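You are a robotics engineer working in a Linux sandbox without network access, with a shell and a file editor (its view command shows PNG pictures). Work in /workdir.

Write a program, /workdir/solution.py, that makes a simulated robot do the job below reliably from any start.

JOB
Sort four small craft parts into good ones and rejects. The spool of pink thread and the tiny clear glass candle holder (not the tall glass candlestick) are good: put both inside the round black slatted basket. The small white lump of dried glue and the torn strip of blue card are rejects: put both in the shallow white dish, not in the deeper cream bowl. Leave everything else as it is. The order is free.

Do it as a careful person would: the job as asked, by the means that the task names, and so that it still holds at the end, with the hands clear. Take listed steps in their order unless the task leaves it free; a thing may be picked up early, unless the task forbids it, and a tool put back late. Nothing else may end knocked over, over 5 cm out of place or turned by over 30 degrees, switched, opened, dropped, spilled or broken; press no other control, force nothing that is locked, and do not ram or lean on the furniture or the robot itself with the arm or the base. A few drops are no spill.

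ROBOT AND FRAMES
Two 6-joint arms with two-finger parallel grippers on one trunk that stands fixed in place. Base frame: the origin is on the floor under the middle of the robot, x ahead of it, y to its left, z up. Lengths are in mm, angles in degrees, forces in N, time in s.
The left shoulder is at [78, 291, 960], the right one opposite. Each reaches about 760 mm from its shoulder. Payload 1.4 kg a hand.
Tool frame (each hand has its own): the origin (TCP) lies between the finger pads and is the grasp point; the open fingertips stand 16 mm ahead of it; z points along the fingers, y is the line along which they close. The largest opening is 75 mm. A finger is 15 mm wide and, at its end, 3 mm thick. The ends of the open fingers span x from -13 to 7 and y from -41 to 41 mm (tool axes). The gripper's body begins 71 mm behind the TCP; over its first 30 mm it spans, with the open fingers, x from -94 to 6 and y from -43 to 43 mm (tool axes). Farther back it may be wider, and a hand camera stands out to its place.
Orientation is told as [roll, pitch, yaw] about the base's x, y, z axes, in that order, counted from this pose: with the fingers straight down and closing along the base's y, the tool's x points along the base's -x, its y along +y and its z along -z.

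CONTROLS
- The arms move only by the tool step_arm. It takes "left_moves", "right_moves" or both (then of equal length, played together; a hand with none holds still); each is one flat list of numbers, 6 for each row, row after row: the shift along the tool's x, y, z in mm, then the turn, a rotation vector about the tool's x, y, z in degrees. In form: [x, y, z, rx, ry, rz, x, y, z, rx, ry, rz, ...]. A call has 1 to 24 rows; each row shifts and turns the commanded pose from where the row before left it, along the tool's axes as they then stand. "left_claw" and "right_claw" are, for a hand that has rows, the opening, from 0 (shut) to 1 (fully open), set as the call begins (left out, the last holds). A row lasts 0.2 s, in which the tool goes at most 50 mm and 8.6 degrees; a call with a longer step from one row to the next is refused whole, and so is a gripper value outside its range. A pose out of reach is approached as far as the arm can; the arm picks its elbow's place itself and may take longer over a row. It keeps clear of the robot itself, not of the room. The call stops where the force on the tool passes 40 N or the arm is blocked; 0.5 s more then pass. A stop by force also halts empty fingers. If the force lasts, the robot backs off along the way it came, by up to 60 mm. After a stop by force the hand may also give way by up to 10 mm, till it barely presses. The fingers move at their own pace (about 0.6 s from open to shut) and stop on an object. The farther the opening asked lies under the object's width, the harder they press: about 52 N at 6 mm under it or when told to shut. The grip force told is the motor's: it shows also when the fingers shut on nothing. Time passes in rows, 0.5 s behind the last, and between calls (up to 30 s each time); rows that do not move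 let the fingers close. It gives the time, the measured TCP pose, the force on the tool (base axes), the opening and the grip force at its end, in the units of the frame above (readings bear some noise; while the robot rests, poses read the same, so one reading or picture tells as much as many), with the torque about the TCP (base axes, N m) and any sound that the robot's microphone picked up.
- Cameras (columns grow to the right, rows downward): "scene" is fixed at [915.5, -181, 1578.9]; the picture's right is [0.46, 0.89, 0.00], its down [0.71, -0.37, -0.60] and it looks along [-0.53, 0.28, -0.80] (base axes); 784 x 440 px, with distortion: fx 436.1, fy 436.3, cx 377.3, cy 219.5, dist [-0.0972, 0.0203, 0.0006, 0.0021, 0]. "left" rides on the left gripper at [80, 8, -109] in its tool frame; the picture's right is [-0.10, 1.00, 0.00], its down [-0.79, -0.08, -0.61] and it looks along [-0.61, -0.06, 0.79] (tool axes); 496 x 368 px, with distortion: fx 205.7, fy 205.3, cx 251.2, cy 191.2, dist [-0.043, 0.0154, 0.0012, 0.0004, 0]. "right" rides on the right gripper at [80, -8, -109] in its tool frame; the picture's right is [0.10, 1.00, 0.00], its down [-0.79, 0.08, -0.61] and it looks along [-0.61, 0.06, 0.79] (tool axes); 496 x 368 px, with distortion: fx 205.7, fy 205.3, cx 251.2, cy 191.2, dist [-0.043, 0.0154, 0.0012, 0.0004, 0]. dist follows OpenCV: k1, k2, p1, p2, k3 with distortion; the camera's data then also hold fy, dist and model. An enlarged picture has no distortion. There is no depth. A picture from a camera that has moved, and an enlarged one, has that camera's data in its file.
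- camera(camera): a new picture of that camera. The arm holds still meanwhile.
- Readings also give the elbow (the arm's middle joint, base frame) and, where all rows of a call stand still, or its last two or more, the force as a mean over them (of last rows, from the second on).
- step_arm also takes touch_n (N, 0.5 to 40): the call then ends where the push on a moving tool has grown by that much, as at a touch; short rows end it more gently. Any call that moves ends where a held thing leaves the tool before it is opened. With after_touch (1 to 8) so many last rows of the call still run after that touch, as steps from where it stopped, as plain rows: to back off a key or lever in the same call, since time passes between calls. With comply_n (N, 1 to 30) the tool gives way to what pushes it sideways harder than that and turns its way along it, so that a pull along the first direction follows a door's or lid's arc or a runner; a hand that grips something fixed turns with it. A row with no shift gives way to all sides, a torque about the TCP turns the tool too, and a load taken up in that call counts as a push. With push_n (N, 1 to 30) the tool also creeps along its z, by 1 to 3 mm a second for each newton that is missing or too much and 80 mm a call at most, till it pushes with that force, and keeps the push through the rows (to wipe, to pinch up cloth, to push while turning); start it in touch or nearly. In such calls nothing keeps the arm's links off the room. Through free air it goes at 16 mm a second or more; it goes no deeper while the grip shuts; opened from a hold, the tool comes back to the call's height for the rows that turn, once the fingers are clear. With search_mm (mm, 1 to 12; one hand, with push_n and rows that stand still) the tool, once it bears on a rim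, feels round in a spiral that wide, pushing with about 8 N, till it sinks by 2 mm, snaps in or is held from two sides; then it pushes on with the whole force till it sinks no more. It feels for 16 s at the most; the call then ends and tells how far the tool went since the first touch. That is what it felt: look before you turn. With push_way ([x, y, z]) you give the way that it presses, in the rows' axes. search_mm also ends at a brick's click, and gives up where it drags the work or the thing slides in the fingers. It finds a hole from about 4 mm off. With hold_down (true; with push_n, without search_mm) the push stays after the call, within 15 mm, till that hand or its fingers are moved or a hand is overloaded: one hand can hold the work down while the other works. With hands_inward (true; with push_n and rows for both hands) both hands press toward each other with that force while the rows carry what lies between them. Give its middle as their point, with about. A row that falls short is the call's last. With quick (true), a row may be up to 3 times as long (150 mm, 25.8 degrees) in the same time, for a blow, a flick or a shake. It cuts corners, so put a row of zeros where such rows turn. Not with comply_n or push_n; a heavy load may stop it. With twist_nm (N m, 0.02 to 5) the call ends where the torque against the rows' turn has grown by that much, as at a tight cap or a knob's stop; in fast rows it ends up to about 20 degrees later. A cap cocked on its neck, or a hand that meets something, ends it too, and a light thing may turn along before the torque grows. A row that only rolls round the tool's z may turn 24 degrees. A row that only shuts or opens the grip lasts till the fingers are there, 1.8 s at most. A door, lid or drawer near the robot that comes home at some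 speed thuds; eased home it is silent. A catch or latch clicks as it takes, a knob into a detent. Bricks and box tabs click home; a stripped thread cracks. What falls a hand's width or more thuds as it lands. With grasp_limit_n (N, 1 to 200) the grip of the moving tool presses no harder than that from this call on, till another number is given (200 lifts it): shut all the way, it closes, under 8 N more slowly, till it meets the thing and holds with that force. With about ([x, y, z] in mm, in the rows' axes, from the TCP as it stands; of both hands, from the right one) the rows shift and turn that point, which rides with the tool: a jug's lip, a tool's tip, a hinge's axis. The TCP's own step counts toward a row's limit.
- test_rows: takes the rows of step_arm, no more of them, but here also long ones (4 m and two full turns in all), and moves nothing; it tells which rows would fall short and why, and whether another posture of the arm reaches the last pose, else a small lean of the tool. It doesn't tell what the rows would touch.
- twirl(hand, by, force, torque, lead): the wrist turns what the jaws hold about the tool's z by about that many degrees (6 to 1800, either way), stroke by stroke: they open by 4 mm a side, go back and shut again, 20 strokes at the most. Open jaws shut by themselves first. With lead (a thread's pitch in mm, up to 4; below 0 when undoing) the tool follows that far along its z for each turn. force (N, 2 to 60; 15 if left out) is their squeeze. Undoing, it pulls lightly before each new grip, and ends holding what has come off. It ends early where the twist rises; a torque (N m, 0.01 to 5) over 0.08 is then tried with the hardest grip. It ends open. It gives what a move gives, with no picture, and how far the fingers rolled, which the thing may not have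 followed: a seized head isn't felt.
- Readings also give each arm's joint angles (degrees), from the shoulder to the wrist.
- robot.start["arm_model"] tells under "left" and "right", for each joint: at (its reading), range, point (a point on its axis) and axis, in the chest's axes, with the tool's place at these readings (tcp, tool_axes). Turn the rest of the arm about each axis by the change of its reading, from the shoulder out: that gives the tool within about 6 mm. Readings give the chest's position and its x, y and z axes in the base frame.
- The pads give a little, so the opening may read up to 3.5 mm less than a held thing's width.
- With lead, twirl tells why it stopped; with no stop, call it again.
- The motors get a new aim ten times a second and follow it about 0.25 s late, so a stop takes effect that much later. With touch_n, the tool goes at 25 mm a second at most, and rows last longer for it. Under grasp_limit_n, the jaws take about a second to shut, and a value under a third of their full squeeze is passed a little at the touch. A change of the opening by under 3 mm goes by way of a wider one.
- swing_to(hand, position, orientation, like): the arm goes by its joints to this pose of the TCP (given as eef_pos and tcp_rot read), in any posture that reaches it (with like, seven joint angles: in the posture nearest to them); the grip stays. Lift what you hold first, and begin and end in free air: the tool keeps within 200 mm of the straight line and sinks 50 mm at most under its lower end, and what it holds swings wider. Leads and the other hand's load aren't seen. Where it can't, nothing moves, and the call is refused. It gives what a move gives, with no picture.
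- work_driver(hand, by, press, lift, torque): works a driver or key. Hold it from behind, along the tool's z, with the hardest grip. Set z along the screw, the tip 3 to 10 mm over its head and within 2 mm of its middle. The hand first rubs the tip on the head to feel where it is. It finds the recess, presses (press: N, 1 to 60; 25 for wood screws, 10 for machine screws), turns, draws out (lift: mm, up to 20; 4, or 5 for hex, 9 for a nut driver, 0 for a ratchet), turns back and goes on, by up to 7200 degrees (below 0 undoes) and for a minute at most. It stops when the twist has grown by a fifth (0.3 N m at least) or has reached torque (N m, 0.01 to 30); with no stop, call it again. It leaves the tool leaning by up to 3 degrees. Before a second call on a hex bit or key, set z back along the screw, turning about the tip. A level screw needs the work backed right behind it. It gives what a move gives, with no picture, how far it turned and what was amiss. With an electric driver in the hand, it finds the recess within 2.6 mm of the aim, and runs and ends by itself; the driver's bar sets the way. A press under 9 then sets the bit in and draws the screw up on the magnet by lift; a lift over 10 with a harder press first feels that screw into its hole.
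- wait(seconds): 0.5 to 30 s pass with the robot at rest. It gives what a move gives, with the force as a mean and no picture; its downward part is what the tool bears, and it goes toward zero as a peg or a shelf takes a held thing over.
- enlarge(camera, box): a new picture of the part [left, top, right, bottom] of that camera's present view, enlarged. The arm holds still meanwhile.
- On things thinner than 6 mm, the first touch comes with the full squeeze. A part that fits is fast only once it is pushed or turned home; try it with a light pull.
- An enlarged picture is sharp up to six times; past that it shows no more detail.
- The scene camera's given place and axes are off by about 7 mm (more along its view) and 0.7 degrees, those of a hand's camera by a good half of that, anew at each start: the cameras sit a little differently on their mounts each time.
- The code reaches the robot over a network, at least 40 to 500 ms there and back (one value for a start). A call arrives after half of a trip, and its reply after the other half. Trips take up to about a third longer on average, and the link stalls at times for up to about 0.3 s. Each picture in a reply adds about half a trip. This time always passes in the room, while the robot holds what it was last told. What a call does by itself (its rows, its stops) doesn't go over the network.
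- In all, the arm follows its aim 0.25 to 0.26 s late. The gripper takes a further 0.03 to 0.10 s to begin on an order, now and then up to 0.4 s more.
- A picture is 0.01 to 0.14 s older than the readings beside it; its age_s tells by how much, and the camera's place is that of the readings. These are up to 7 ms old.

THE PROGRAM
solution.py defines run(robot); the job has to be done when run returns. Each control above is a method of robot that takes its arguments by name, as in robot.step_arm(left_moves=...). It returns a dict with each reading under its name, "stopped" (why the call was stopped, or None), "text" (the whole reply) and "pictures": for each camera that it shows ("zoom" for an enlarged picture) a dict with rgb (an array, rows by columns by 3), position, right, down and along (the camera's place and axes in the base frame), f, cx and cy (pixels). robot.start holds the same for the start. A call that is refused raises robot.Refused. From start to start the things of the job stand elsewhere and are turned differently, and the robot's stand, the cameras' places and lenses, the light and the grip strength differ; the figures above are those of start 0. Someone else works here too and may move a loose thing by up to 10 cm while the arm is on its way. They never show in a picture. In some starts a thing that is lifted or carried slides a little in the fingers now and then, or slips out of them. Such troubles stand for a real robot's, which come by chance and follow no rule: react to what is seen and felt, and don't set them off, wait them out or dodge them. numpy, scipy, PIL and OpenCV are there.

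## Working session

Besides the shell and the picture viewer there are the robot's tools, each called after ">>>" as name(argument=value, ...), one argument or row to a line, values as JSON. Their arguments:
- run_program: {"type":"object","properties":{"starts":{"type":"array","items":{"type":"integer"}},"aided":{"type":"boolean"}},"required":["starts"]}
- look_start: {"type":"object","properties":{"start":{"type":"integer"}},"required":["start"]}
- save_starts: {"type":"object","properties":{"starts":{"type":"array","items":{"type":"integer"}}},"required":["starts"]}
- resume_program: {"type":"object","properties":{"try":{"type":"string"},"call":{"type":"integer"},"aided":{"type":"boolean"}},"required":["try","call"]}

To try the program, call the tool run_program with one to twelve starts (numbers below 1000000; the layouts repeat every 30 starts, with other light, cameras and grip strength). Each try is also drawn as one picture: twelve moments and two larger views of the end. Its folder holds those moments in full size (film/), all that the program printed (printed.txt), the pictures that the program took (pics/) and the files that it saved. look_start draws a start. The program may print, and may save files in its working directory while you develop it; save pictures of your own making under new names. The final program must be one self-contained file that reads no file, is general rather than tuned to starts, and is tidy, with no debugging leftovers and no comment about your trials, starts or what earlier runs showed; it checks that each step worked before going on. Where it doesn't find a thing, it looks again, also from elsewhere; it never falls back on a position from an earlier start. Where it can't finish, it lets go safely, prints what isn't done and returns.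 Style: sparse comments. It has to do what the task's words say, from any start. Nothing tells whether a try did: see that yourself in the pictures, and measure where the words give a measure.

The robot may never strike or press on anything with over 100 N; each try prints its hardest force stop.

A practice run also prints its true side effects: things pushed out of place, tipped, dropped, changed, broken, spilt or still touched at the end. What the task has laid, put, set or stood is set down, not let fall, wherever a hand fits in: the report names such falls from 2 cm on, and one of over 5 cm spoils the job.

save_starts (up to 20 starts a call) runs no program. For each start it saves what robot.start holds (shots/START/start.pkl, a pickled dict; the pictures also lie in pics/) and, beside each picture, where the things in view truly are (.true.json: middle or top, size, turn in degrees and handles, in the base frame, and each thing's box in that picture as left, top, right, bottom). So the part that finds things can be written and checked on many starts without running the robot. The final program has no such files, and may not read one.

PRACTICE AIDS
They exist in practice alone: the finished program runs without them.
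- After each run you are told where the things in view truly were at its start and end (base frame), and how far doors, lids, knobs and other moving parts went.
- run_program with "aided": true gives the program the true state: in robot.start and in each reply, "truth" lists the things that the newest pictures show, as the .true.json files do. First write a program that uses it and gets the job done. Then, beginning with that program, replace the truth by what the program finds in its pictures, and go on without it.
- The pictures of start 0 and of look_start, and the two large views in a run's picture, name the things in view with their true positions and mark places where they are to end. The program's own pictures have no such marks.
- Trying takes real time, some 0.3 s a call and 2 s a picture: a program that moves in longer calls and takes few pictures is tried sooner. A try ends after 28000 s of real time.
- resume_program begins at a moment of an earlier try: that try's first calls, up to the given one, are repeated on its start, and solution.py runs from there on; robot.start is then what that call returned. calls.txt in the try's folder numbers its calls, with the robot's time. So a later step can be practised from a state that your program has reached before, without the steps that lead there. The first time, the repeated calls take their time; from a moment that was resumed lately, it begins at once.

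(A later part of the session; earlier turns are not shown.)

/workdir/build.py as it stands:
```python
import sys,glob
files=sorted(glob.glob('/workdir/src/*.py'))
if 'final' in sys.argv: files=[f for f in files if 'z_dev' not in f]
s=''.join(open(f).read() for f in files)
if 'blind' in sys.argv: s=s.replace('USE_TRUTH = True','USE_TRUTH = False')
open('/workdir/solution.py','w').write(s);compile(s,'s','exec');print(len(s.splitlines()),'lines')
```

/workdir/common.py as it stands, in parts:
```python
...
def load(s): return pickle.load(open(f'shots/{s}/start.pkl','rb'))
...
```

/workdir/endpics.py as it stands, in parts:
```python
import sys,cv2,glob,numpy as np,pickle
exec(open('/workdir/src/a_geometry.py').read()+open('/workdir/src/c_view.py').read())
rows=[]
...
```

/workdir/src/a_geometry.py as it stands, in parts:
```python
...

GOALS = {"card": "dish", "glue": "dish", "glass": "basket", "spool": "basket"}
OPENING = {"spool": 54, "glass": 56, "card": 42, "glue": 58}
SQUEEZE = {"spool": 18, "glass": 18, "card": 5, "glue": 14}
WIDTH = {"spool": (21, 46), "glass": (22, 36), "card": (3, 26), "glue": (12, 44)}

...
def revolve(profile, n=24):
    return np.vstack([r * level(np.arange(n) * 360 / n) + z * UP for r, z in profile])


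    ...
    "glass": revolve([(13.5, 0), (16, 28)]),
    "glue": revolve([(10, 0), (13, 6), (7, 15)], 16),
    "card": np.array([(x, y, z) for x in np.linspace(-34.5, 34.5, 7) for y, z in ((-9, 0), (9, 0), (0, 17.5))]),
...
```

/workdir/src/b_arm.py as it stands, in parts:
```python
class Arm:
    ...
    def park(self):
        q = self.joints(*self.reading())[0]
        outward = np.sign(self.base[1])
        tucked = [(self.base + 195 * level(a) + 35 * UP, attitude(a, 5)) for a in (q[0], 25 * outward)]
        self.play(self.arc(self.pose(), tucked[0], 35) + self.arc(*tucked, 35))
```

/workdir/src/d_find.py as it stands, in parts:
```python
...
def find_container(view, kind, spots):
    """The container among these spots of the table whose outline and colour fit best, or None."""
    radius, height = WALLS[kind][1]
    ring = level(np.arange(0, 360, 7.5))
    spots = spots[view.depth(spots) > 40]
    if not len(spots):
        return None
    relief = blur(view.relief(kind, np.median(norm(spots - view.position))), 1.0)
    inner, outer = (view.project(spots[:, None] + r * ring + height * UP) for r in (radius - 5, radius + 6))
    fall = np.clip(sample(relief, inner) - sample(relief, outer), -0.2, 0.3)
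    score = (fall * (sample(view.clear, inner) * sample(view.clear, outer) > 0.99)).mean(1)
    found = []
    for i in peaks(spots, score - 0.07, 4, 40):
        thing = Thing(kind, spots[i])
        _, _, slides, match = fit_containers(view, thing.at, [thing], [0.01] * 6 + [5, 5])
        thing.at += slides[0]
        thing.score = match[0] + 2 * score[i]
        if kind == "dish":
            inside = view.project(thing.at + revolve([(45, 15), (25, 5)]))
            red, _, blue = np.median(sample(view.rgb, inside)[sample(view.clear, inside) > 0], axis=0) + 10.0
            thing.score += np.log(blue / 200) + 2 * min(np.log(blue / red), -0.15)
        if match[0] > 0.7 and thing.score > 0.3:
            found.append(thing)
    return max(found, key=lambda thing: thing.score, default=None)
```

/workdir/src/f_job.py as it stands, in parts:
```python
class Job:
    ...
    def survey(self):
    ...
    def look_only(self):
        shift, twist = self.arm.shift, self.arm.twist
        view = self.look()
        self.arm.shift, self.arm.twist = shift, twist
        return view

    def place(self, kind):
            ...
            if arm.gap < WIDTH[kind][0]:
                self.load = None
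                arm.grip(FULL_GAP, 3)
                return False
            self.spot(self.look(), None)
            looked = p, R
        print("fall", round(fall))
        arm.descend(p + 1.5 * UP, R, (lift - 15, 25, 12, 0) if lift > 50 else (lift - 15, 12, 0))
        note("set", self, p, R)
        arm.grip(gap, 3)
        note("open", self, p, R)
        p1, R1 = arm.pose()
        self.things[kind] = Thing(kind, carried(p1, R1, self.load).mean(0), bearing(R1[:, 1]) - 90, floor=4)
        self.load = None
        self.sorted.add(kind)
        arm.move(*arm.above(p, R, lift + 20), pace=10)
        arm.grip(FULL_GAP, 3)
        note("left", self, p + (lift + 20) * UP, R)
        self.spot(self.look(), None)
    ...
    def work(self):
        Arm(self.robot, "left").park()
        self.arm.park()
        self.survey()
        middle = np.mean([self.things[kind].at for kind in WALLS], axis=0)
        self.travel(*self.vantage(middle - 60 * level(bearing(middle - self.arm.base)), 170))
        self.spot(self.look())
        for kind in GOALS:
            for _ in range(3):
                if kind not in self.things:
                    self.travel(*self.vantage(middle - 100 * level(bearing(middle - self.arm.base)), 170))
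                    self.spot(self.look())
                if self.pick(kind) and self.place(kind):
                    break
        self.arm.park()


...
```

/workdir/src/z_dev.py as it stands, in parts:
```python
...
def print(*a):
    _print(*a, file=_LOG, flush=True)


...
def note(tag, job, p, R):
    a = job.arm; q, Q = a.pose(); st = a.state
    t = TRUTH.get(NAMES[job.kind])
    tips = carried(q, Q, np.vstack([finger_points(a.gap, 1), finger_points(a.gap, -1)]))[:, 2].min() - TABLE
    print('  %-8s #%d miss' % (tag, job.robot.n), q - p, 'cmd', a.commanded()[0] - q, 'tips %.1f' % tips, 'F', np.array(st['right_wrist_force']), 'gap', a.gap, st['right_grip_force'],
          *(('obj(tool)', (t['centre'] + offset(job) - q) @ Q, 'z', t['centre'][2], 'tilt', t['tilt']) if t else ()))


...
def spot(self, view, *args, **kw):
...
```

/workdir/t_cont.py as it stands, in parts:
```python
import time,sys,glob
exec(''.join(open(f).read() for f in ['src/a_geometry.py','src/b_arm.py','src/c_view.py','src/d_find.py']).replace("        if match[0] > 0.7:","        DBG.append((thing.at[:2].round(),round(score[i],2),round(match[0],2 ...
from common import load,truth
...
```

View /workdir/v/e.png

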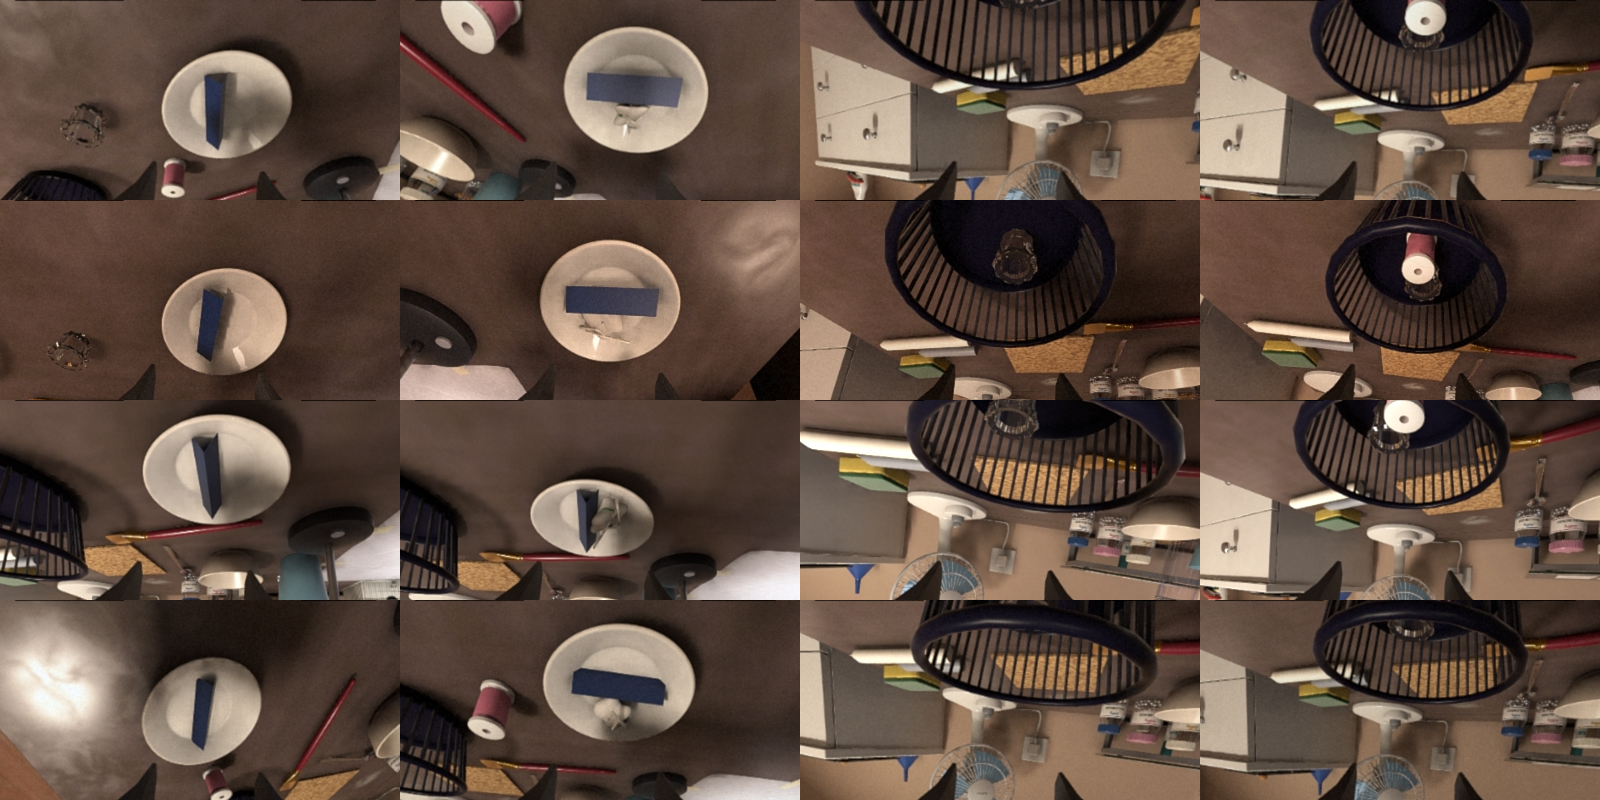

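```bash
cd /workdir && for s in 5 9; do sed -n '2,12p' runs/011_start$s/dev.txt | cut -c1-175; echo; done; grep -h -A6 'PICK glue' runs/0{09,11}_start*/dev.txt | grep -E 'shut' | cut -c1-175; cat > downpics.py <<'EOF'
import sys,cv2,glob,numpy as np,pickle
rows=[]
for r in sys.argv[3:]:
    V=pickle.load(open(f'/workdir/runs/{r}/views.pkl','rb'))
    t=[v['view']['rgb'][60:220,148:348,::-1] for v in V if v['kind'] in sys.argv[2].split(',') and not v['held'] and v['kind'] not in v['sorted'] and v['view']['rgb'].shape[1]<600]
    t=[cv2.resize(a,None,fx=1.3,fy=1.3,interpolation=cv2.INTER_CUBIC) for a in t]
    t+=[t[0]*0]*(6-len(t));rows.append(np.hstack(t[:6]))
cv2.imwrite(sys.argv[1],np.vstack(rows))
EOF
python3 downpics.py v/e.png glue,card 011_start{2,5,9,22}
```

```text
PICK card 20.7
  look #14 match [100.  96.] twist [-0.4  0.3  0.4] shift [-2.7  1.2  2.3] mounts 2
  down     #18 miss [ 0.5 -0.4  1.3] cmd [-2.7 -3.2 -9.9] tips 2.2 F [-1.2  1.2  4.8] gap 42.1 0.0 obj(tool) [ 0.4  0.5 10.8] z 759.0 tilt 0
  look #19 match [100.   0.] twist [ 0.1  0.3 -0.2] shift [-2.6  0.5  2.5] mounts 2
  shut     #20 miss [ 1.5 -1.7  1.6] cmd [ -3.7  -1.9 -10.2] tips 2.5 F [-2.9 -0.6  3.9] gap 16.3 6.4 obj(tool) [ 0.1 -3.1 11.2] z 759.0 tilt 0
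  STOP call 21 stopped in row 8 (right hand): the held thing left the tool; the commanded pose is now the measured one
  lifted   #21 miss [ -1.8  -0.2 -12.2] cmd [0. 0. 0.] tips 35.4 F [3.  1.5 0.3] gap 0.0 0.1 obj(tool) [ 9.7 -3.4 42.6] z 759.0 tilt 0
  look #24 match [100.  98.] twist [-0.5  0.2  0.4] shift [-2.9 -0.9  0.8] mounts 3
PICK card 42.3
  look #26 match [100.  95.] twist [-0.3  0.1  0.4] shift [-3.4  1.1  2.3] mounts 4
  down     #30 miss [1.3 0.9 1.3] cmd [-1.5 -3.8 -6. ] tips 2.3 F [-2.2 -0.7  3.8] gap 41.9 0.1 obj(tool) [ 1.4 -0.7 10.6] z 759.0 tilt 0

PICK card 16.4
  look #12 match [100.  82.] twist [ 2.6  0.1 -1.7] shift [-5.6  2.6  0.5] mounts 1
  down     #16 miss [ 0.   0.5 -1.3] cmd [-2.5  1.2 -7.4] tips -0.4 F [-1.5 -0.6  2.3] gap 42.0 0.2 obj(tool) [-75.8 -61.7  28.2] z 759.0 tilt 0
  look #17 match [96.  0.] twist [ 4.   0.4 -2.6] shift [-3.   2.4  1. ] mounts 1
  shut     #18 miss [ 1.5  0.6 -1.5] cmd [-4.   1.1 -7.2] tips -0.5 F [-0.5 -2.1  2.3] gap 0.3 0.6 obj(tool) [-74.6 -60.3  28.4] z 759.0 tilt 0
  lifted   #19 miss [-2.4 -2.9 -3.7] cmd [2.4 2.9 8.7] tips 40.8 F [ 0.   1.  -1.7] gap 0.3 0.1 obj(tool) [-68.7 -60.6  67.9] z 759.0 tilt 0
  look #22 match [100. 100.] twist [ 2.3  0.2 -1.9] shift [-6.2  2.9  0.6] mounts 1
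PICK card 34.5
  look #24 match [96. 90.] twist [ 3.2  0.3 -0.6] shift [-2.5 -3.2  1.5] mounts 1
  down     #28 miss [0.7 0.2 1.8] cmd [-2.9  1.6 -9.3] tips 2.8 F [-0.8 -1.2  2. ] gap 41.9 0.0 obj(tool) [ 1.1  0.5 12. ] z 759.0 tilt 0
  look #29 match [96. 68.] twist [ 3.5  0.  -0.6] shift [ 0.4 -6.2  0.5] mounts 1

  shut     #41 miss [ 0.7 -2.4 -2.6] cmd [-2.9  0.8 -4.8] tips -1.8 F [-0.6 -0.8  1.2] gap 37.8 15.5 obj(tool) [ 1.  -1.4 10.1] z 756.0 tilt 19
  shut     #38 miss [-0.1  2.2 -2. ] cmd [ 0.4 -3.4 -5.6] tips -1.0 F [-2.8 -1.5  1.1] gap 32.6 15.8 obj(tool) [ 2.6 -0.8 10.3] z 756.0 tilt 19
  shut     #51 miss [ 0.1  0.  -1.6] cmd [-1.1 -0.9 -3.4] tips -0.7 F [ 1.2 -1.1  2.8] gap 39.6 12.3 obj(tool) [ 1.4 -5.2 11. ] z 756.0 tilt 19
  shut     #51 miss [ 2.2  0.3 -2.8] cmd [-2.8 -0.6 -5.6] tips -1.8 F [-1.7 -2.4  1.1] gap 39.8 11.4 obj(tool) [ 2.8 -3.4  9.4] z 756.0 tilt 19
```

View /workdir/v/e.png

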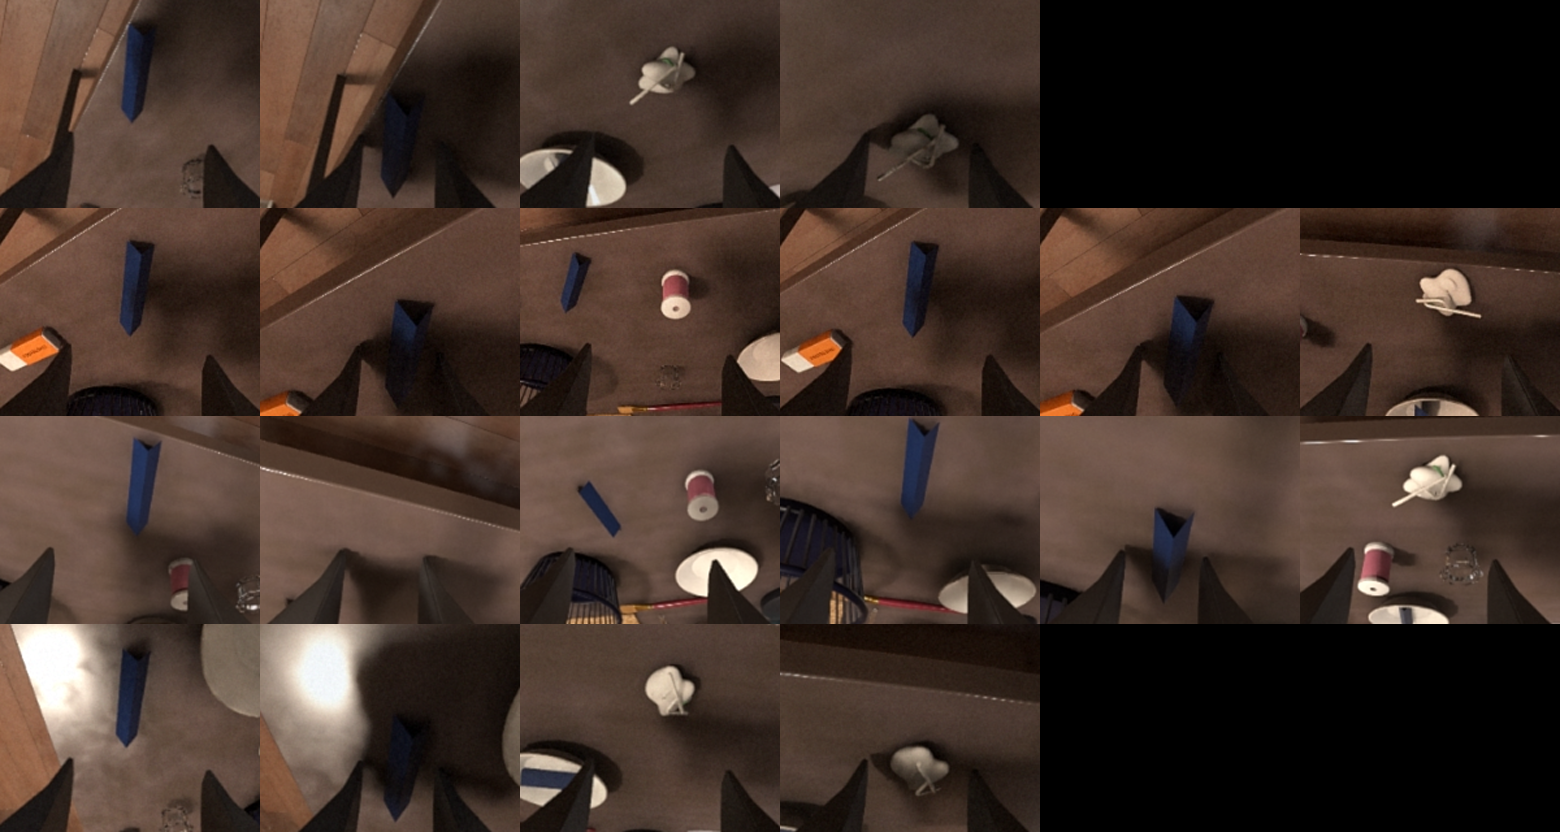

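```bash
cd /workdir && python3 - <<'EOF'
s=open('src/a_geometry.py').read()
s=s.replace('GOALS = {"card": "dish", "glue": "dish", "glass": "basket", "spool": "basket"}','GOALS = {"glass": "basket", "spool": "basket", "card": "dish", "glue": "dish"}')
s=s.replace('"glue": 58}','"glue": 64}').replace('revolve([(10, 0), (13, 6), (7, 15)], 16)','revolve([(12, 0), (17, 6), (10, 16)], 16)').replace('"glue": (12, 44)','"glue": (12, 50)')
open('src/a_geometry.py','w').write(s)
s=open('src/d_find.py').read()
s=s.replace('''        if kind == "dish":
''','''        if match[0] < 0.7:
            continue
        if kind == "dish":
''').replace("if match[0] > 0.7 and thing.score > 0.3:","if thing.score > 0.3:")
open('src/d_find.py','w').write(s)
s=open('src/f_job.py').read()
s=s.replace('''        note("set", self, p, R)
''','''        note("set", self, p, R)
        self.spot(self.look_only(), None)
''').replace('''        self.arm.park()


def run''','''        self.arm.park()
        self.survey()


def run''')
open('src/f_job.py','w').write(s)
EOF
python3 build.py
```

```text
852 lines
```

>>> run_program(
  starts=[3,8,10,15,16,24,27,29],
  aided=true,
)

```text
start 3: the program ran to its end; ended at 183 s after 119 calls; force stops 0; side effects: none; picture: runs/012_start3/film.png
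truly, at the start (base frame, mm): thread spool middle [532.0, -126.0, 771.0], turned -67.0 degrees; round slatted basket middle [684.0, -102.0, 788.0], turned -44.0 degrees; small glass candle holder middle [558.0, -33.0, 764.0], turned -120.0 degrees; dried glue wad middle [380.0, -35.0, 756.0], turned -145.0 degrees; trinket dish middle [476.0, 131.0, 762.0], turned 138.0 degrees; torn card scrap middle [489.0, -40.0, 759.0], turned 146.0 degrees; ring light middle [549.0, 286.0, 955.0], turned -45.0 degrees; eraser middle [589.0, -196.0, 756.0], turned -45.0 degrees; ring light key middle [528.0, 274.0, 772.0], slid to -0.0 (shut 0.0, open 2.0)
truly, at the end (base frame, mm): thread spool middle [708.0, -123.0, 775.0], turned -84.0 degrees; round slatted basket middle [684.0, -102.0, 788.0], turned -44.0 degrees; small glass candle holder middle [689.0, -90.0, 768.0], turned -125.0 degrees; dried glue wad middle [492.0, 138.0, 764.0], turned 44.0 degrees; trinket dish middle [476.0, 131.0, 762.0], turned 138.0 degrees; torn card scrap middle [468.0, 132.0, 771.0], turned -79.0 degrees; glued vase middle [290.0, 613.0, 802.0], turned -45.0 degrees; ring light middle [549.0, 286.0, 955.0], turned -45.0 degrees; shallow plastic tub middle [309.0, 633.0, 777.0], turned -28.0 degrees; ring light key middle [528.0, 274.0, 772.0], slid to -0.0 (shut 0.0, open 2.0); glue dish middle [176.0, 719.0, 763.0], turned -26.0 degrees; brush water cup middle [631.0, 366.0, 793.0], turned -45.0 degrees
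truly, parts that move: ring light key slides from 0 (shut) to 2 (open) mm: -0 at the start, -0 to -0 on the way, -0 at the end

start 8: the program ran to its end; ended at 217 s after 110 calls; force stops 0; side effects: small glass candle holder was let fall 2 cm into its place; picture: runs/012_start8/film.png
truly, at the start (base frame, mm): thread spool middle [583.0, -173.0, 771.0], turned -31.0 degrees; round slatted basket middle [762.0, -179.0, 788.0], turned 132.0 degrees; small glass candle holder middle [438.0, -46.0, 764.0], turned 10.0 degrees; dried glue wad middle [319.0, 77.0, 756.0], turned -89.0 degrees; trinket dish middle [593.0, 58.0, 762.0], turned 112.0 degrees; torn card scrap middle [547.0, -101.0, 759.0], turned -137.0 degrees; ring light middle [585.0, 251.0, 955.0], turned -45.0 degrees; ring light key middle [563.0, 239.0, 772.0], slid to -0.0 (shut 0.0, open 2.0); eraser middle [624.0, -231.0, 756.0], turned -45.0 degrees
truly, at the end (base frame, mm): thread spool middle [759.0, -153.0, 768.0], turned -53.0 degrees; round slatted basket middle [762.0, -179.0, 788.0], turned 132.0 degrees; small glass candle holder middle [781.0, -192.0, 768.0], turned -15.0 degrees; dried glue wad middle [575.0, 50.0, 764.0], turned -125.0 degrees; trinket dish middle [591.0, 56.0, 762.0], turned 110.0 degrees; torn card scrap middle [600.0, 58.0, 770.0], turned -72.0 degrees; glued vase middle [325.0, 578.0, 802.0], turned -45.0 degrees; shallow plastic tub middle [344.0, 598.0, 777.0], turned -28.0 degrees; ring light middle [585.0, 251.0, 955.0], turned -45.0 degrees; glue dish middle [211.0, 684.0, 763.0], turned -26.0 degrees; ring light key middle [563.0, 239.0, 772.0], slid to -0.0 (shut 0.0, open 2.0); silver glitter jar lid middle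 [203.0, 799.0, 866.0], turned -45.0 degrees
truly, parts that move: ring light key slides from 0 (shut) to 2 (open) mm: -0 at the start, -0 to -0 on the way, -0 at the end

start 10: the program ran to its end; ended at 172 s after 107 calls; force stops 0; side effects: none; picture: runs/012_start10/film.png
truly, at the start (base frame, mm): thread spool middle [485.0, 19.0, 771.0], turned -154.0 degrees; round slatted basket middle [638.0, -22.0, 788.0], turned 44.0 degrees; small glass candle holder middle [447.0, 91.0, 764.0], turned 147.0 degrees; dried glue wad middle [325.0, 48.0, 756.0], turned 144.0 degrees; trinket dish middle [511.0, 150.0, 762.0], turned -45.0 degrees; torn card scrap middle [501.0, -74.0, 759.0], turned 156.0 degrees; ring light middle [514.0, 321.0, 955.0], turned -45.0 degrees; ring light key middle [493.0, 309.0, 772.0], slid to -0.0 (shut 0.0, open 2.0); eraser middle [553.0, -161.0, 756.0], turned -45.0 degrees; wide glue brush middle [624.0, 175.0, 756.0], turned -41.0 degrees; brush water cup middle [596.0, 401.0, 793.0], turned -45.0 degrees
truly, at the end (base frame, mm): thread spool middle [628.0, -31.0, 775.0], turned -166.0 degrees; round slatted basket middle [633.0, -26.0, 788.0], turned 43.0 degrees; small glass candle holder middle [662.0, -24.0, 768.0], turned 146.0 degrees; dried glue wad middle [512.0, 141.0, 767.0], turned 105.0 degrees; trinket dish middle [510.0, 150.0, 762.0], turned -45.0 degrees; torn card scrap middle [504.0, 159.0, 771.0], turned -136.0 degrees; ring light middle [514.0, 321.0, 955.0], turned -45.0 degrees; glued vase middle [254.0, 648.0, 802.0], turned -45.0 degrees; ring light key middle [493.0, 309.0, 772.0], slid to -0.0 (shut 0.0, open 2.0); shallow plastic tub middle [273.0, 668.0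, 777.0], turned -28.0 degrees; brush water cup middle [596.0, 401.0, 793.0], turned -45.0 degrees; glue dish middle [140.0, 755.0, 763.0], turned -26.0 degrees
truly, parts that move: ring light key slides from 0 (shut) to 2 (open) mm: -0 at the start, -0 to -0 on the way, -0 at the end

start 15: the program ran to its end; ended at 212 s after 119 calls; force stops 0; side effects: none; picture: runs/012_start15/film.png
truly, at the start (base frame, mm): thread spool middle [570.0, -126.0, 771.0], turned 106.0 degrees; round slatted basket middle [700.0, -202.0, 788.0], turned 117.0 degrees; small glass candle holder middle [417.0, 13.0, 764.0], turned -118.0 degrees; dried glue wad middle [329.0, 29.0, 756.0], turned 161.0 degrees; trinket dish middle [564.0, 12.0, 762.0], turned -138.0 degrees; torn card scrap middle [347.0, -91.0, 759.0], turned 142.0 degrees; ring light middle [549.0, 215.0, 955.0], turned -45.0 degrees; ring light key middle [528.0, 203.0, 772.0], slid to -0.0 (shut 0.0, open 2.0); eraser middle [589.0, -267.0, 756.0], turned -45.0 degrees
truly, at the end (base frame, mm): thread spool middle [691.0, -206.0, 775.0], turned 97.0 degrees; round slatted basket middle [700.0, -202.0, 788.0], turned 117.0 degrees; small glass candle holder middle [722.0, -208.0, 768.0], turned -145.0 degrees; dried glue wad middle [566.0, 18.0, 756.0], turned 77.0 degrees; trinket dish middle [565.0, -84.0, 762.0], turned -135.0 degrees; torn card scrap middle [347.0, -91.0, 759.0], turned 142.0 degrees; glued vase middle [290.0, 542.0, 802.0], turned -45.0 degrees; shallow plastic tub middle [309.0, 562.0, 777.0], turned -28.0 degrees; ring light middle [549.0, 215.0, 955.0], turned -45.0 degrees; glue dish middle [176.0, 648.0, 763.0], turned -26.0 degrees;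 ring light key middle [528.0, 203.0, 772.0], slid to -0.0 (shut 0.0, open 2.0); silver glitter jar lid middle [168.0, 764.0, 866.0], turned -45.0 degrees; bead pack middle [487.0, 625.0, 754.0], turned -68.0 degrees; eraser middle [589.0, -267.0, 756.0], turned -45.0 degrees; silver glitter jar middle [168.0, 764.0, 811.0], turned -45.0 degrees; tall glass candlestick middle [260.0, 790.0, 852.0], turned -35.0 degrees
truly, parts that move: ring light key slides from 0 (shut) to 2 (open) mm: -0 at the start, -0 to -0 on the way, -0 at the end

start 16: the program ran to its end; ended at 189 s after 113 calls; force stops 0; side effects: none; picture: runs/012_start16/film.png
truly, at the start (base frame, mm): thread spool middle [576.0, -105.0, 771.0], turned 118.0 degrees; round slatted basket middle [747.0, -146.0, 788.0], turned -171.0 degrees; small glass candle holder middle [606.0, 12.0, 764.0], turned 122.0 degrees; dried glue wad middle [330.0, 28.0, 756.0], turned -152.0 degrees; trinket dish middle [430.0, 115.0, 762.0], turned -134.0 degrees; torn card scrap middle [457.0, -128.0, 759.0], turned -40.0 degrees; ring light middle [549.0, 286.0, 955.0], turned -45.0 degrees; eraser middle [589.0, -196.0, 756.0], turned -45.0 degrees; ring light key middle [528.0, 274.0, 772.0], slid to -0.0 (shut 0.0, open 2.0)
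truly, at the end (base frame, mm): thread spool middle [726.0, -151.0, 775.0], turned 108.0 degrees; round slatted basket middle [747.0, -146.0, 788.0], turned -171.0 degrees; small glass candle holder middle [767.0, -145.0, 768.0], turned 110.0 degrees; dried glue wad middle [448.0, 116.0, 764.0], turned 119.0 degrees; trinket dish middle [431.0, 112.0, 762.0], turned -134.0 degrees; torn card scrap middle [422.0, 115.0, 770.0], turned 76.0 degrees; glued vase middle [290.0, 613.0, 802.0], turned -45.0 degrees; ring light middle [549.0, 286.0, 955.0], turned -45.0 degrees; shallow plastic tub middle [309.0, 633.0, 777.0], turned -28.0 degrees; glue dish middle [176.0, 719.0, 763.0], turned -26.0 degrees; brush water cup middle [631.0, 366.0, 793.0], turned -45.0 degrees; eraser middle [589.0, -196.0, 756.0], turned -45.0 degrees
truly, parts that move: ring light key slides from 0 (shut) to 2 (open) mm: -0 at the start, -0 to -0 on the way, -0 at the end
  return _methods._mean(a, axis=axis, dtype=dtype,
  ret = ret.dtype.type(ret / rcount)

start 24: the program ran to its end; ended at 177 s after 96 calls; force stops 0; side effects: small glass candle holder was let fall 3 cm into its place; picture: runs/012_start24/film.png
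truly, at the start (base frame, mm): thread spool middle [682.0, 11.0, 771.0], turned -100.0 degrees; round slatted basket middle [793.0, -120.0, 788.0], turned 146.0 degrees; small glass candle holder middle [453.0, 50.0, 764.0], turned -142.0 degrees; dried glue wad middle [428.0, 150.0, 756.0], turned -149.0 degrees; trinket dish middle [617.0, 115.0, 762.0], turned -45.0 degrees; torn card scrap middle [595.0, -64.0, 759.0], turned 15.0 degrees; ring light middle [620.0, 286.0, 955.0], turned -45.0 degrees
truly, at the end (base frame, mm): thread spool middle [682.0, 11.0, 771.0], turned -100.0 degrees; round slatted basket middle [793.0, -120.0, 788.0], turned 146.0 degrees; small glass candle holder middle [791.0, -108.0, 768.0], turned -171.0 degrees; dried glue wad middle [454.0, 156.0, 756.0], turned 180.0 degrees; trinket dish middle [616.0, 115.0, 762.0], turned -44.0 degrees; torn card scrap middle [613.0, 121.0, 770.0], turned 34.0 degrees; glued vase middle [361.0, 613.0, 802.0], turned -45.0 degrees; shallow plastic tub middle [379.0, 633.0, 777.0], turned -28.0 degrees; ring light middle [620.0, 286.0, 955.0], turned -45.0 degrees; glue dish middle [246.0, 719.0, 763.0], turned -26.0 degrees; ring light key middle [599.0, 274.0, 772.0], slid to -0.0 (shut 0.0, open 2.0)
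truly, parts that move: ring light key slides from 0 (shut) to 2 (open) mm: -0 at the start, -0 to -0 on the way, -0 at the end

start 27: the program ran to its end; ended at 222 s after 119 calls; force stops 0; side effects: none; picture: runs/012_start27/film.png
truly, at the start (base frame, mm): thread spool middle [649.0, -148.0, 771.0], turned 67.0 degrees; round slatted basket middle [730.0, -69.0, 788.0], turned -45.0 degrees; small glass candle holder middle [440.0, -96.0, 764.0], turned 57.0 degrees; dried glue wad middle [408.0, 5.0, 756.0], turned -69.0 degrees; trinket dish middle [590.0, 60.0, 762.0], turned 32.0 degrees; torn card scrap middle [506.0, -123.0, 759.0], turned -42.0 degrees; ring light middle [585.0, 251.0, 955.0], turned -45.0 degrees; ring light key middle [563.0, 239.0, 772.0], slid to -0.0 (shut 0.0, open 2.0); eraser middle [624.0, -231.0, 756.0], turned -45.0 degrees
truly, at the end (base frame, mm): thread spool middle [721.0, -55.0, 768.0], turned -60.0 degrees; round slatted basket middle [730.0, -69.0, 788.0], turned -45.0 degrees; small glass candle holder middle [746.0, -82.0, 768.0], turned 67.0 degrees; dried glue wad middle [578.0, 46.0, 769.0], turned -88.0 degrees; trinket dish middle [591.0, 62.0, 762.0], turned 27.0 degrees; torn card scrap middle [593.0, 64.0, 767.0], turned -49.0 degrees; glued vase middle [325.0, 578.0, 802.0], turned -45.0 degrees; shallow plastic tub middle [344.0, 598.0, 777.0], turned -28.0 degrees; ring light middle [585.0, 251.0, 955.0], turned -45.0 degrees; glue dish middle [211.0, 684.0, 763.0], turned -26.0 degrees; ring light key middle [563.0, 239.0, 772.0], slid to -0.0 (shut 0.0, open 2.0); silver glitter jar lid middle [203.0, 799.0, 866.0], turned -45.0 degrees
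truly, parts that move: ring light key slides from 0 (shut) to 2 (open) mm: -0 at the start, -0 to -0 on the way, -0 at the end

start 29: the program ran to its end; ended at 259 s after 141 calls; force stops 0; side effects: small glass candle holder was let fall 4 cm into its place; picture: runs/012_start29/film.png
truly, at the start (base frame, mm): thread spool middle [621.0, -82.0, 771.0], turned -31.0 degrees; round slatted basket middle [803.0, -115.0, 788.0], turned -164.0 degrees; small glass candle holder middle [485.0, 115.0, 764.0], turned -129.0 degrees; dried glue wad middle [363.0, 153.0, 756.0], turned 24.0 degrees; trinket dish middle [597.0, 35.0, 762.0], turned -121.0 degrees; torn card scrap middle [534.0, -57.0, 759.0], turned 149.0 degrees; ring light middle [585.0, 321.0, 955.0], turned -45.0 degrees; ring light key middle [564.0, 309.0, 772.0], slid to -0.0 (shut 0.0, open 2.0); eraser middle [624.0, -161.0, 756.0], turned -45.0 degrees
truly, at the end (base frame, mm): thread spool middle [771.0, -126.0, 775.0], turned -31.0 degrees; round slatted basket middle [802.0, -116.0, 788.0], turned -164.0 degrees; small glass candle holder middle [800.0, -105.0, 768.0], turned -166.0 degrees; dried glue wad middle [579.0, 23.0, 764.0], turned 25.0 degrees; trinket dish middle [597.0, 35.0, 762.0], turned -121.0 degrees; torn card scrap middle [605.0, 41.0, 771.0], turned -59.0 degrees; ring light middle [585.0, 321.0, 955.0], turned -45.0 degrees; shallow plastic tub middle [344.0, 668.0, 777.0], turned -28.0 degrees; ring light key middle [564.0, 309.0, 772.0], slid to -0.0 (shut 0.0, open 2.0)
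truly, parts that move: ring light key slides from 0 (shut) to 2 (open) mm: -0 at the start, -0 to -0 on the way, -0 at the end
```

```bash
cd /workdir && cat > brief.py <<'EOF'
import sys,re
for r in sys.argv[1:]:
    out=[]
    for l in open(f'/workdir/runs/{r}/dev.txt'):
        if l.startswith('PICK'): out.append(l.split()[1].upper())
        elif 'MOVED' in l:
            n=[float(x) for x in re.findall(r'-?\d+\.\d+',l)];w=l.split('[')[0].split()
            out.append('mv:%s(%d,%d,%d)#%s'%(w[-1] if w[-1]!='holder' else 'glass',n[3]-n[0],n[4]-n[1],n[5]-n[2],l.split()[-1]))
        elif 'STOP' in l: out.append('STOP#'+l.split()[2]+('left' if 'left the' in l else l[20:90]))
        elif l.startswith('fall'): out.append('f'+l.split()[1])
        elif l.startswith(('!','Traceback')): out.append(l.strip()[:110])
    print(r[4:],' '.join(out))
EOF
python3 brief.py 012_start{3,8,10,15,16,24,27,29}; sed -n '/PICK spool/,$p' runs/012_start24/dev.txt | grep -v -E 'carried|left|open' | cut -c1-170 | head -40
```

```text
start3 GLASS f0 SPOOL f0 CARD f10 GLUE STOP#87left GLUE f8
start8 GLASS f31 SPOOL f19 CARD f8 GLUE f6 mv:scrap(-1,-3,0)#103
start10 GLASS f3 SPOOL f0 mv:basket(-5,-3,0)#54 mv:glass(-5,-4,0)#54 CARD f10 GLUE f22
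start15 GLASS f2 SPOOL f0 CARD mv:dish(1,-96,0)#65 CARD CARD GLUE f3
start16 GLASS f17 SPOOL f12 CARD CARD f7 GLUE f4 mv:scrap(-3,1,1)#103
start24 GLASS f42 SPOOL SPOOL SPOOL CARD f14 GLUE STOP#61left GLUE STOP#75left GLUE STOP#89left
start27 GLASS f28 SPOOL f13 CARD STOP#62left CARD STOP#79left CARD mv:dish(1,3,0)#91 STOP#92left GLUE f13
start29 GLASS f40 SPOOL SPOOL f33 CARD f6 GLUE STOP#95left GLUE STOP#109left GLUE f5
PICK spool 55.2
PICK spool 55.2
PICK spool 55.2
PICK card 55.2
  look #33 match [100.  91.] twist [-0.1 -3.5 -2.6] shift [-9.6  4.4  5.4] mounts 3
  down     #38 miss [-1.7  0.1  0.8] cmd [ -0.   -1.3 -13. ] tips 1.6 F [2.8 1.5 4.6] gap 41.8 0.1 obj(tool) [-1.3 -0.5 12.3] z 759.0 tilt 0
  look #39 match [94. 68.] twist [-0.4 -3.3 -2.6] shift [-10.1   6.5   6.2] mounts 3
  shut     #40 miss [3.5 0.5 0.8] cmd [ -5.2  -1.7 -13. ] tips 1.7 F [-2.9 -1.2  2.3] gap 16.3 9.5 obj(tool) [ 3.7 -0.7  9.6] z 759.0 tilt 3
  lifted   #41 miss [-3.3 -1.4 -8.6] cmd [ 3.3  1.4 13.6] tips 38.1 F [ 0.3  0.7 -1.9] gap 16.3 5.1 obj(tool) [ 4.9 -1.  10.5] z 794.0 tilt 6
  look #43 match [  0. 100.] twist [ 0.8 -1.2 -3.9] shift [-11.6   4.1   6.7] mounts 3
fall 14
  set      #47 miss [-0.1  0.4  2.2] cmd [ -3.1  -2.1 -10.6] tips 24.0 F [-6.4 -4.8  3.5] gap 16.3 5.0 obj(tool) [ 5.5 -3.4  9.7] z 779.0 tilt 21
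  look #48 match [ 0. 66.] twist [ 0.8 -1.2 -3.9] shift [-12.1   4.1   6.7] mounts 3
  look #52 match [ 0. 94.] twist [ 1.2 -1.5 -4.5] shift [-11.3   5.8   6.8] mounts 4
PICK glue 90.4
  look #54 match [ 0. 96.] twist [ 0.3 -1.9 -2.4] shift [-7.   8.1  4. ] mounts 5
  down     #58 miss [-0.   0.4  0.5] cmd [ -4.   -2.3 -11.7] tips 1.5 F [-3.6 -6.1  3.5] gap 63.9 0.0 obj(tool) [ 2.5 -0.3 13.5] z 756.0 tilt 19
  look #59 match [ 0. 64.] twist [ 0.3 -1.9 -2.4] shift [-7.   8.1  4. ] mounts 5
  shut     #60 miss [1.5 3.6 2.9] cmd [ -5.5  -5.5 -14.1] tips 3.9 F [-1.7 -2.5  4.1] gap 33.3 14.0 obj(tool) [ 4.5 -2.1 13.9] z 757.0 tilt 23
  lifted   #61 miss [ -2.2  -2.7 -23.5] cmd [0. 0. 0.] tips 25.4 F [ 1.4  0.6 -0.4] gap 13.6 0.0 obj(tool) [13.5 -9.7 34.6] z 756.0 tilt 19
  look #65 match [100. 100.] twist [-1.2 -2.8 -2.7] shift [-6.4 11.9  6.6] mounts 5
PICK glue 115.8
  look #67 match [ 0. 96.] twist [ 0.4 -2.  -3.7] shift [-5.3 10.4  5.6] mounts 6
  down     #72 miss [0.2 0.3 2.6] cmd [ -2.2  -2.  -10.1] tips 3.5 F [-0.4  0.   4. ] gap 63.9 0.1 obj(tool) [ 3.4 -0.1 15.2] z 756.0 tilt 19
  look #73 match [ 0. 66.] twist [ 0.4 -2.  -3.7] shift [-5.3 10.4  5.6] mounts 6
  shut     #74 miss [1.3 2.3 2.7] cmd [ -3.3  -4.  -10.2] tips 3.6 F [-3.3 -4.4  2.7] gap 34.3 14.5 obj(tool) [ 5.  -0.6 13.3] z 757.0 tilt 21
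  lifted   #75 miss [ -3.1  -2.5 -22.5] cmd [0. 0. 0.] tips 26.1 F [-3.9 -6.1 -0.3] gap 14.3 0.0 obj(tool) [ 7.6 -8.1 38.7] z 756.0 tilt 19
  look #79 match [100. 100.] twist [-1.4 -2.6 -2.7] shift [-4.9 12.9  7.1] mounts 6
PICK glue 143.0
  look #81 match [ 0. 97.] twist [ 0.3 -1.8 -4. ] shift [-4.5 11.3  5.8] mounts 7
  down     #86 miss [0.9 0.8 2.6] cmd [ -2.5  -2.2 -13.6] tips 3.6 F [2.8 3.  4. ] gap 64.3 0.1 obj(tool) [ 4.2  0.2 14.9] z 756.0 tilt 19
  look #87 match [ 0. 46.] twist [ 0.3 -1.8 -4. ] shift [-4.5 11.3  5.8] mounts 7
  shut     #88 miss [0.6 3.  2.7] cmd [ -2.2  -4.4 -13.7] tips 3.7 F [-3.  -3.4  3.2] gap 34.0 12.5 obj(tool) [ 4.6 -0.9 13.7] z 757.0 tilt 20
  lifted   #89 miss [ -3.3  -4.1 -40.3] cmd [0. 0. 0.] tips 8.4 F [ 7.9  8.5 -1. ] gap 23.1 0.0 obj(tool) [-1.8  1.1 23.9] z 756.0 tilt 19
end
```

```bash
cd /workdir && for s in 27 16; do sed -n '/PICK card/,/PICK glue/p' runs/012_start$s/dev.txt | grep -v -E 'carried|left|open' | cut -c1-170 | head -24; done;  python3 downpics.py v/e.png card 012_start{27,16}; cp v/e.png v/e1.png;  python3 downpics.py v/e2.png glue 012_start{24,29,3}; python3 -c "
import cv2,numpy as np
cv2.imwrite('v/e.png',np.vstack([cv2.imread('v/e1.png'),cv2.imread('v/e2.png')]))"
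```

```text
PICK card 86.2
  look #54 match [ 98. 100.] twist [-3.2  0.5  0.5] shift [  0.8  -1.7 -11.6] mounts 5
  down     #58 miss [-0.7 -1.  -2.6] cmd [-0.4 -1.1 -5.7] tips -1.8 F [-0.1  0.7  1.6] gap 42.0 0.0 obj(tool) [-0.9  1.3  7.2] z 759.0 tilt 0
  look #59 match [100.   0.] twist [-3.6  0.1  0.9] shift [  3.9  -0.2 -10.2] mounts 5
  shut     #60 miss [ 0.1 -0.4 -1.9] cmd [-1.2 -1.7 -6.4] tips -0.9 F [-3.7 -0.6  2. ] gap 8.8 3.5 obj(tool) [-0.3 -2.8  7.7] z 759.0 tilt 0
  lifted   #61 miss [-4.2 -1.6 -4.8] cmd [4.2 1.6 9.8] tips 39.2 F [-2.6 -1.  -2.8] gap 8.8 3.2 obj(tool) [-0.5 -2.8  9.1] z 798.0 tilt 1
  look #65 match [ 99. 100.] twist [-4.2  0.8  0.3] shift [-1.4 -0.9 -5.8] mounts 5
PICK card 112.9
  look #67 match [100.  95.] twist [-3.6  1.3  1.3] shift [-1.5 -0.2 -5.5] mounts 6
  down     #71 miss [ 1.1 -0.3 -1.7] cmd [-1.7 -1.6 -5.4] tips -0.8 F [-1.  -0.2  1.1] gap 42.0 0.0 obj(tool) [ 0.3 -0.3  7.8] z 759.0 tilt 0
  look #72 match [ 97. 100.] twist [-4.   0.9  0.5] shift [ 0.1  0.1 -5.4] mounts 6
  shut     #73 miss [ 1.2 -0.  -2.1] cmd [-1.8 -1.9 -5. ] tips -1.1 F [1.1 0.8 1.1] gap 15.2 5.7 obj(tool) [ 0.4 -2.1  7.4] z 759.0 tilt 0
  lifted   #74 miss [-4.7 -1.7 -5.1] cmd [ 4.7  1.7 10.1] tips 38.6 F [-0.2  0.7 -2.3] gap 14.6 3.9 obj(tool) [ 0.9 -2.3  9.2] z 797.0 tilt 1
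  look #77 match [  0. 100.] twist [-4.   0.3  1.4] shift [-0.5 -6.9 -9.9] mounts 6
  look #82 match [100. 100.] twist [-4.2  0.8  1.1] shift [-1.2 -1.  -5.7] mounts 6
PICK card 156.8
  look #84 match [100. 100.] twist [-4.1  1.4  1.3] shift [ -1.5 -10.1 -11.5] mounts 6
  down     #89 miss [0.6 0.6 5.9] cmd [ -3.4  -2.5 -23.6] tips 7.0 F [0.1 0.2 4.9] gap 41.6 0.1 obj(tool) [ 1.3 -2.8 14. ] z 769.0 tilt 4
  look #90 match [100. 100.] twist [-3.8  1.7  1.3] shift [ -1.1 -12.4  -9.2] mounts 6
  MOVED trinket dish [591.0, 60.0, 762.0] [592.0, 63.0, 762.0] call 91
  shut     #91 miss [1.4 1.2 2.5] cmd [ -4.2  -3.1 -20.2] tips 9.4 F [6.7 4.2 2.9] gap 14.4 5.6 obj(tool) [-0.7  1.4 11.5] z 770.0 tilt 8
  lifted   #92 miss [  0.4   0.1 -28.6] cmd [0. 0. 0.] tips 28.9 F [11.   7.4  0.1] gap 0.0 26.4 obj(tool) [ 4.5 -5.3 25.8] z 770.0 tilt 10
PICK glue 178.2
PICK card 84.5
  look #55 match [0. 0.] twist [-3.7 -0.3  1.8] shift [ 0.4  1.7 -0.3] mounts 6
  down     #59 miss [ 0.2 -0.2 -1.4] cmd [-3.7 -1.5 -5.4] tips -0.4 F [ 0.8 -1.   2.5] gap 42.1 0.0 obj(tool) [-14.3  76.2  11.9] z 759.0 tilt 0
  look #60 match [96.  0.] twist [-1.9 -0.7  2.5] shift [0.6 2.2 0.4] mounts 6
  shut     #61 miss [-0.5 -1.2 -1.8] cmd [-3.  -0.5 -5. ] tips -0.8 F [0.9 0.  2. ] gap 17.8 5.4 obj(tool) [-14.7  77.3  11.3] z 759.0 tilt 0
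  lifted   #62 miss [-2.8 -1.  -3.2] cmd [2.8 1.  8.2] tips 41.0 F [-4.3 -1.8 -1.9] gap 0.0 38.5 obj(tool) [-6.2 81.1 50.4] z 759.0 tilt 0
  look #65 match [100.  99.] twist [-2.7 -1.7  2.2] shift [-1.  -0.   1.2] mounts 7
PICK card 110.5
  look #67 match [100.   0.] twist [-2.1 -0.6  3.4] shift [-1.1  1.1 -0. ] mounts 8
  down     #72 miss [-1.1 -1.3 -1.5] cmd [-2.5 -1.2 -6.9] tips -0.6 F [-12.1  -5.4   1.7] gap 42.1 0.1 obj(tool) [-0.4  1.7  8.2] z 759.0 tilt 0
  look #73 match [0. 0.] twist [-2.1 -0.6  3.4] shift [-1.1  1.1 -0. ] mounts 8
  shut     #74 miss [ 0.5  0.1 -1.2] cmd [-4.1 -2.6 -7.2] tips -0.2 F [-2.8 -1.   1.5] gap 17.0 6.2 obj(tool) [-1.4 -1.1  7.7] z 760.0 tilt 4
  lifted   #75 miss [-2.5 -0.7 -4.3] cmd [2.5 0.7 9.3] tips 40.3 F [-0.2  0.  -2.1] gap 17.0 6.3 obj(tool) [-1.1 -1.5  8.4] z 800.0 tilt 3
  look #78 match [  0. 100.] twist [-1.4 -2.3  3.4] shift [ 1.8 -2.  -2.9] mounts 8
fall 7
  set      #82 miss [ 0.4  1.3 -0.7] cmd [-4.6 -4.2 -4.7] tips 11.0 F [6.6 6.8 2.2] gap 16.7 4.8 obj(tool) [-1.3 -3.7  8.2] z 771.0 tilt 14
  look #83 match [  0. 100.] twist [-1.5 -2.3  2.9] shift [ 1.6 -0.8 -2.5] mounts 8
  look #87 match [  0. 100.] twist [-1.3 -2.3  3.5] shift [ 1.2 -0.9 -3.5] mounts 9
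PICK glue 146.9
```

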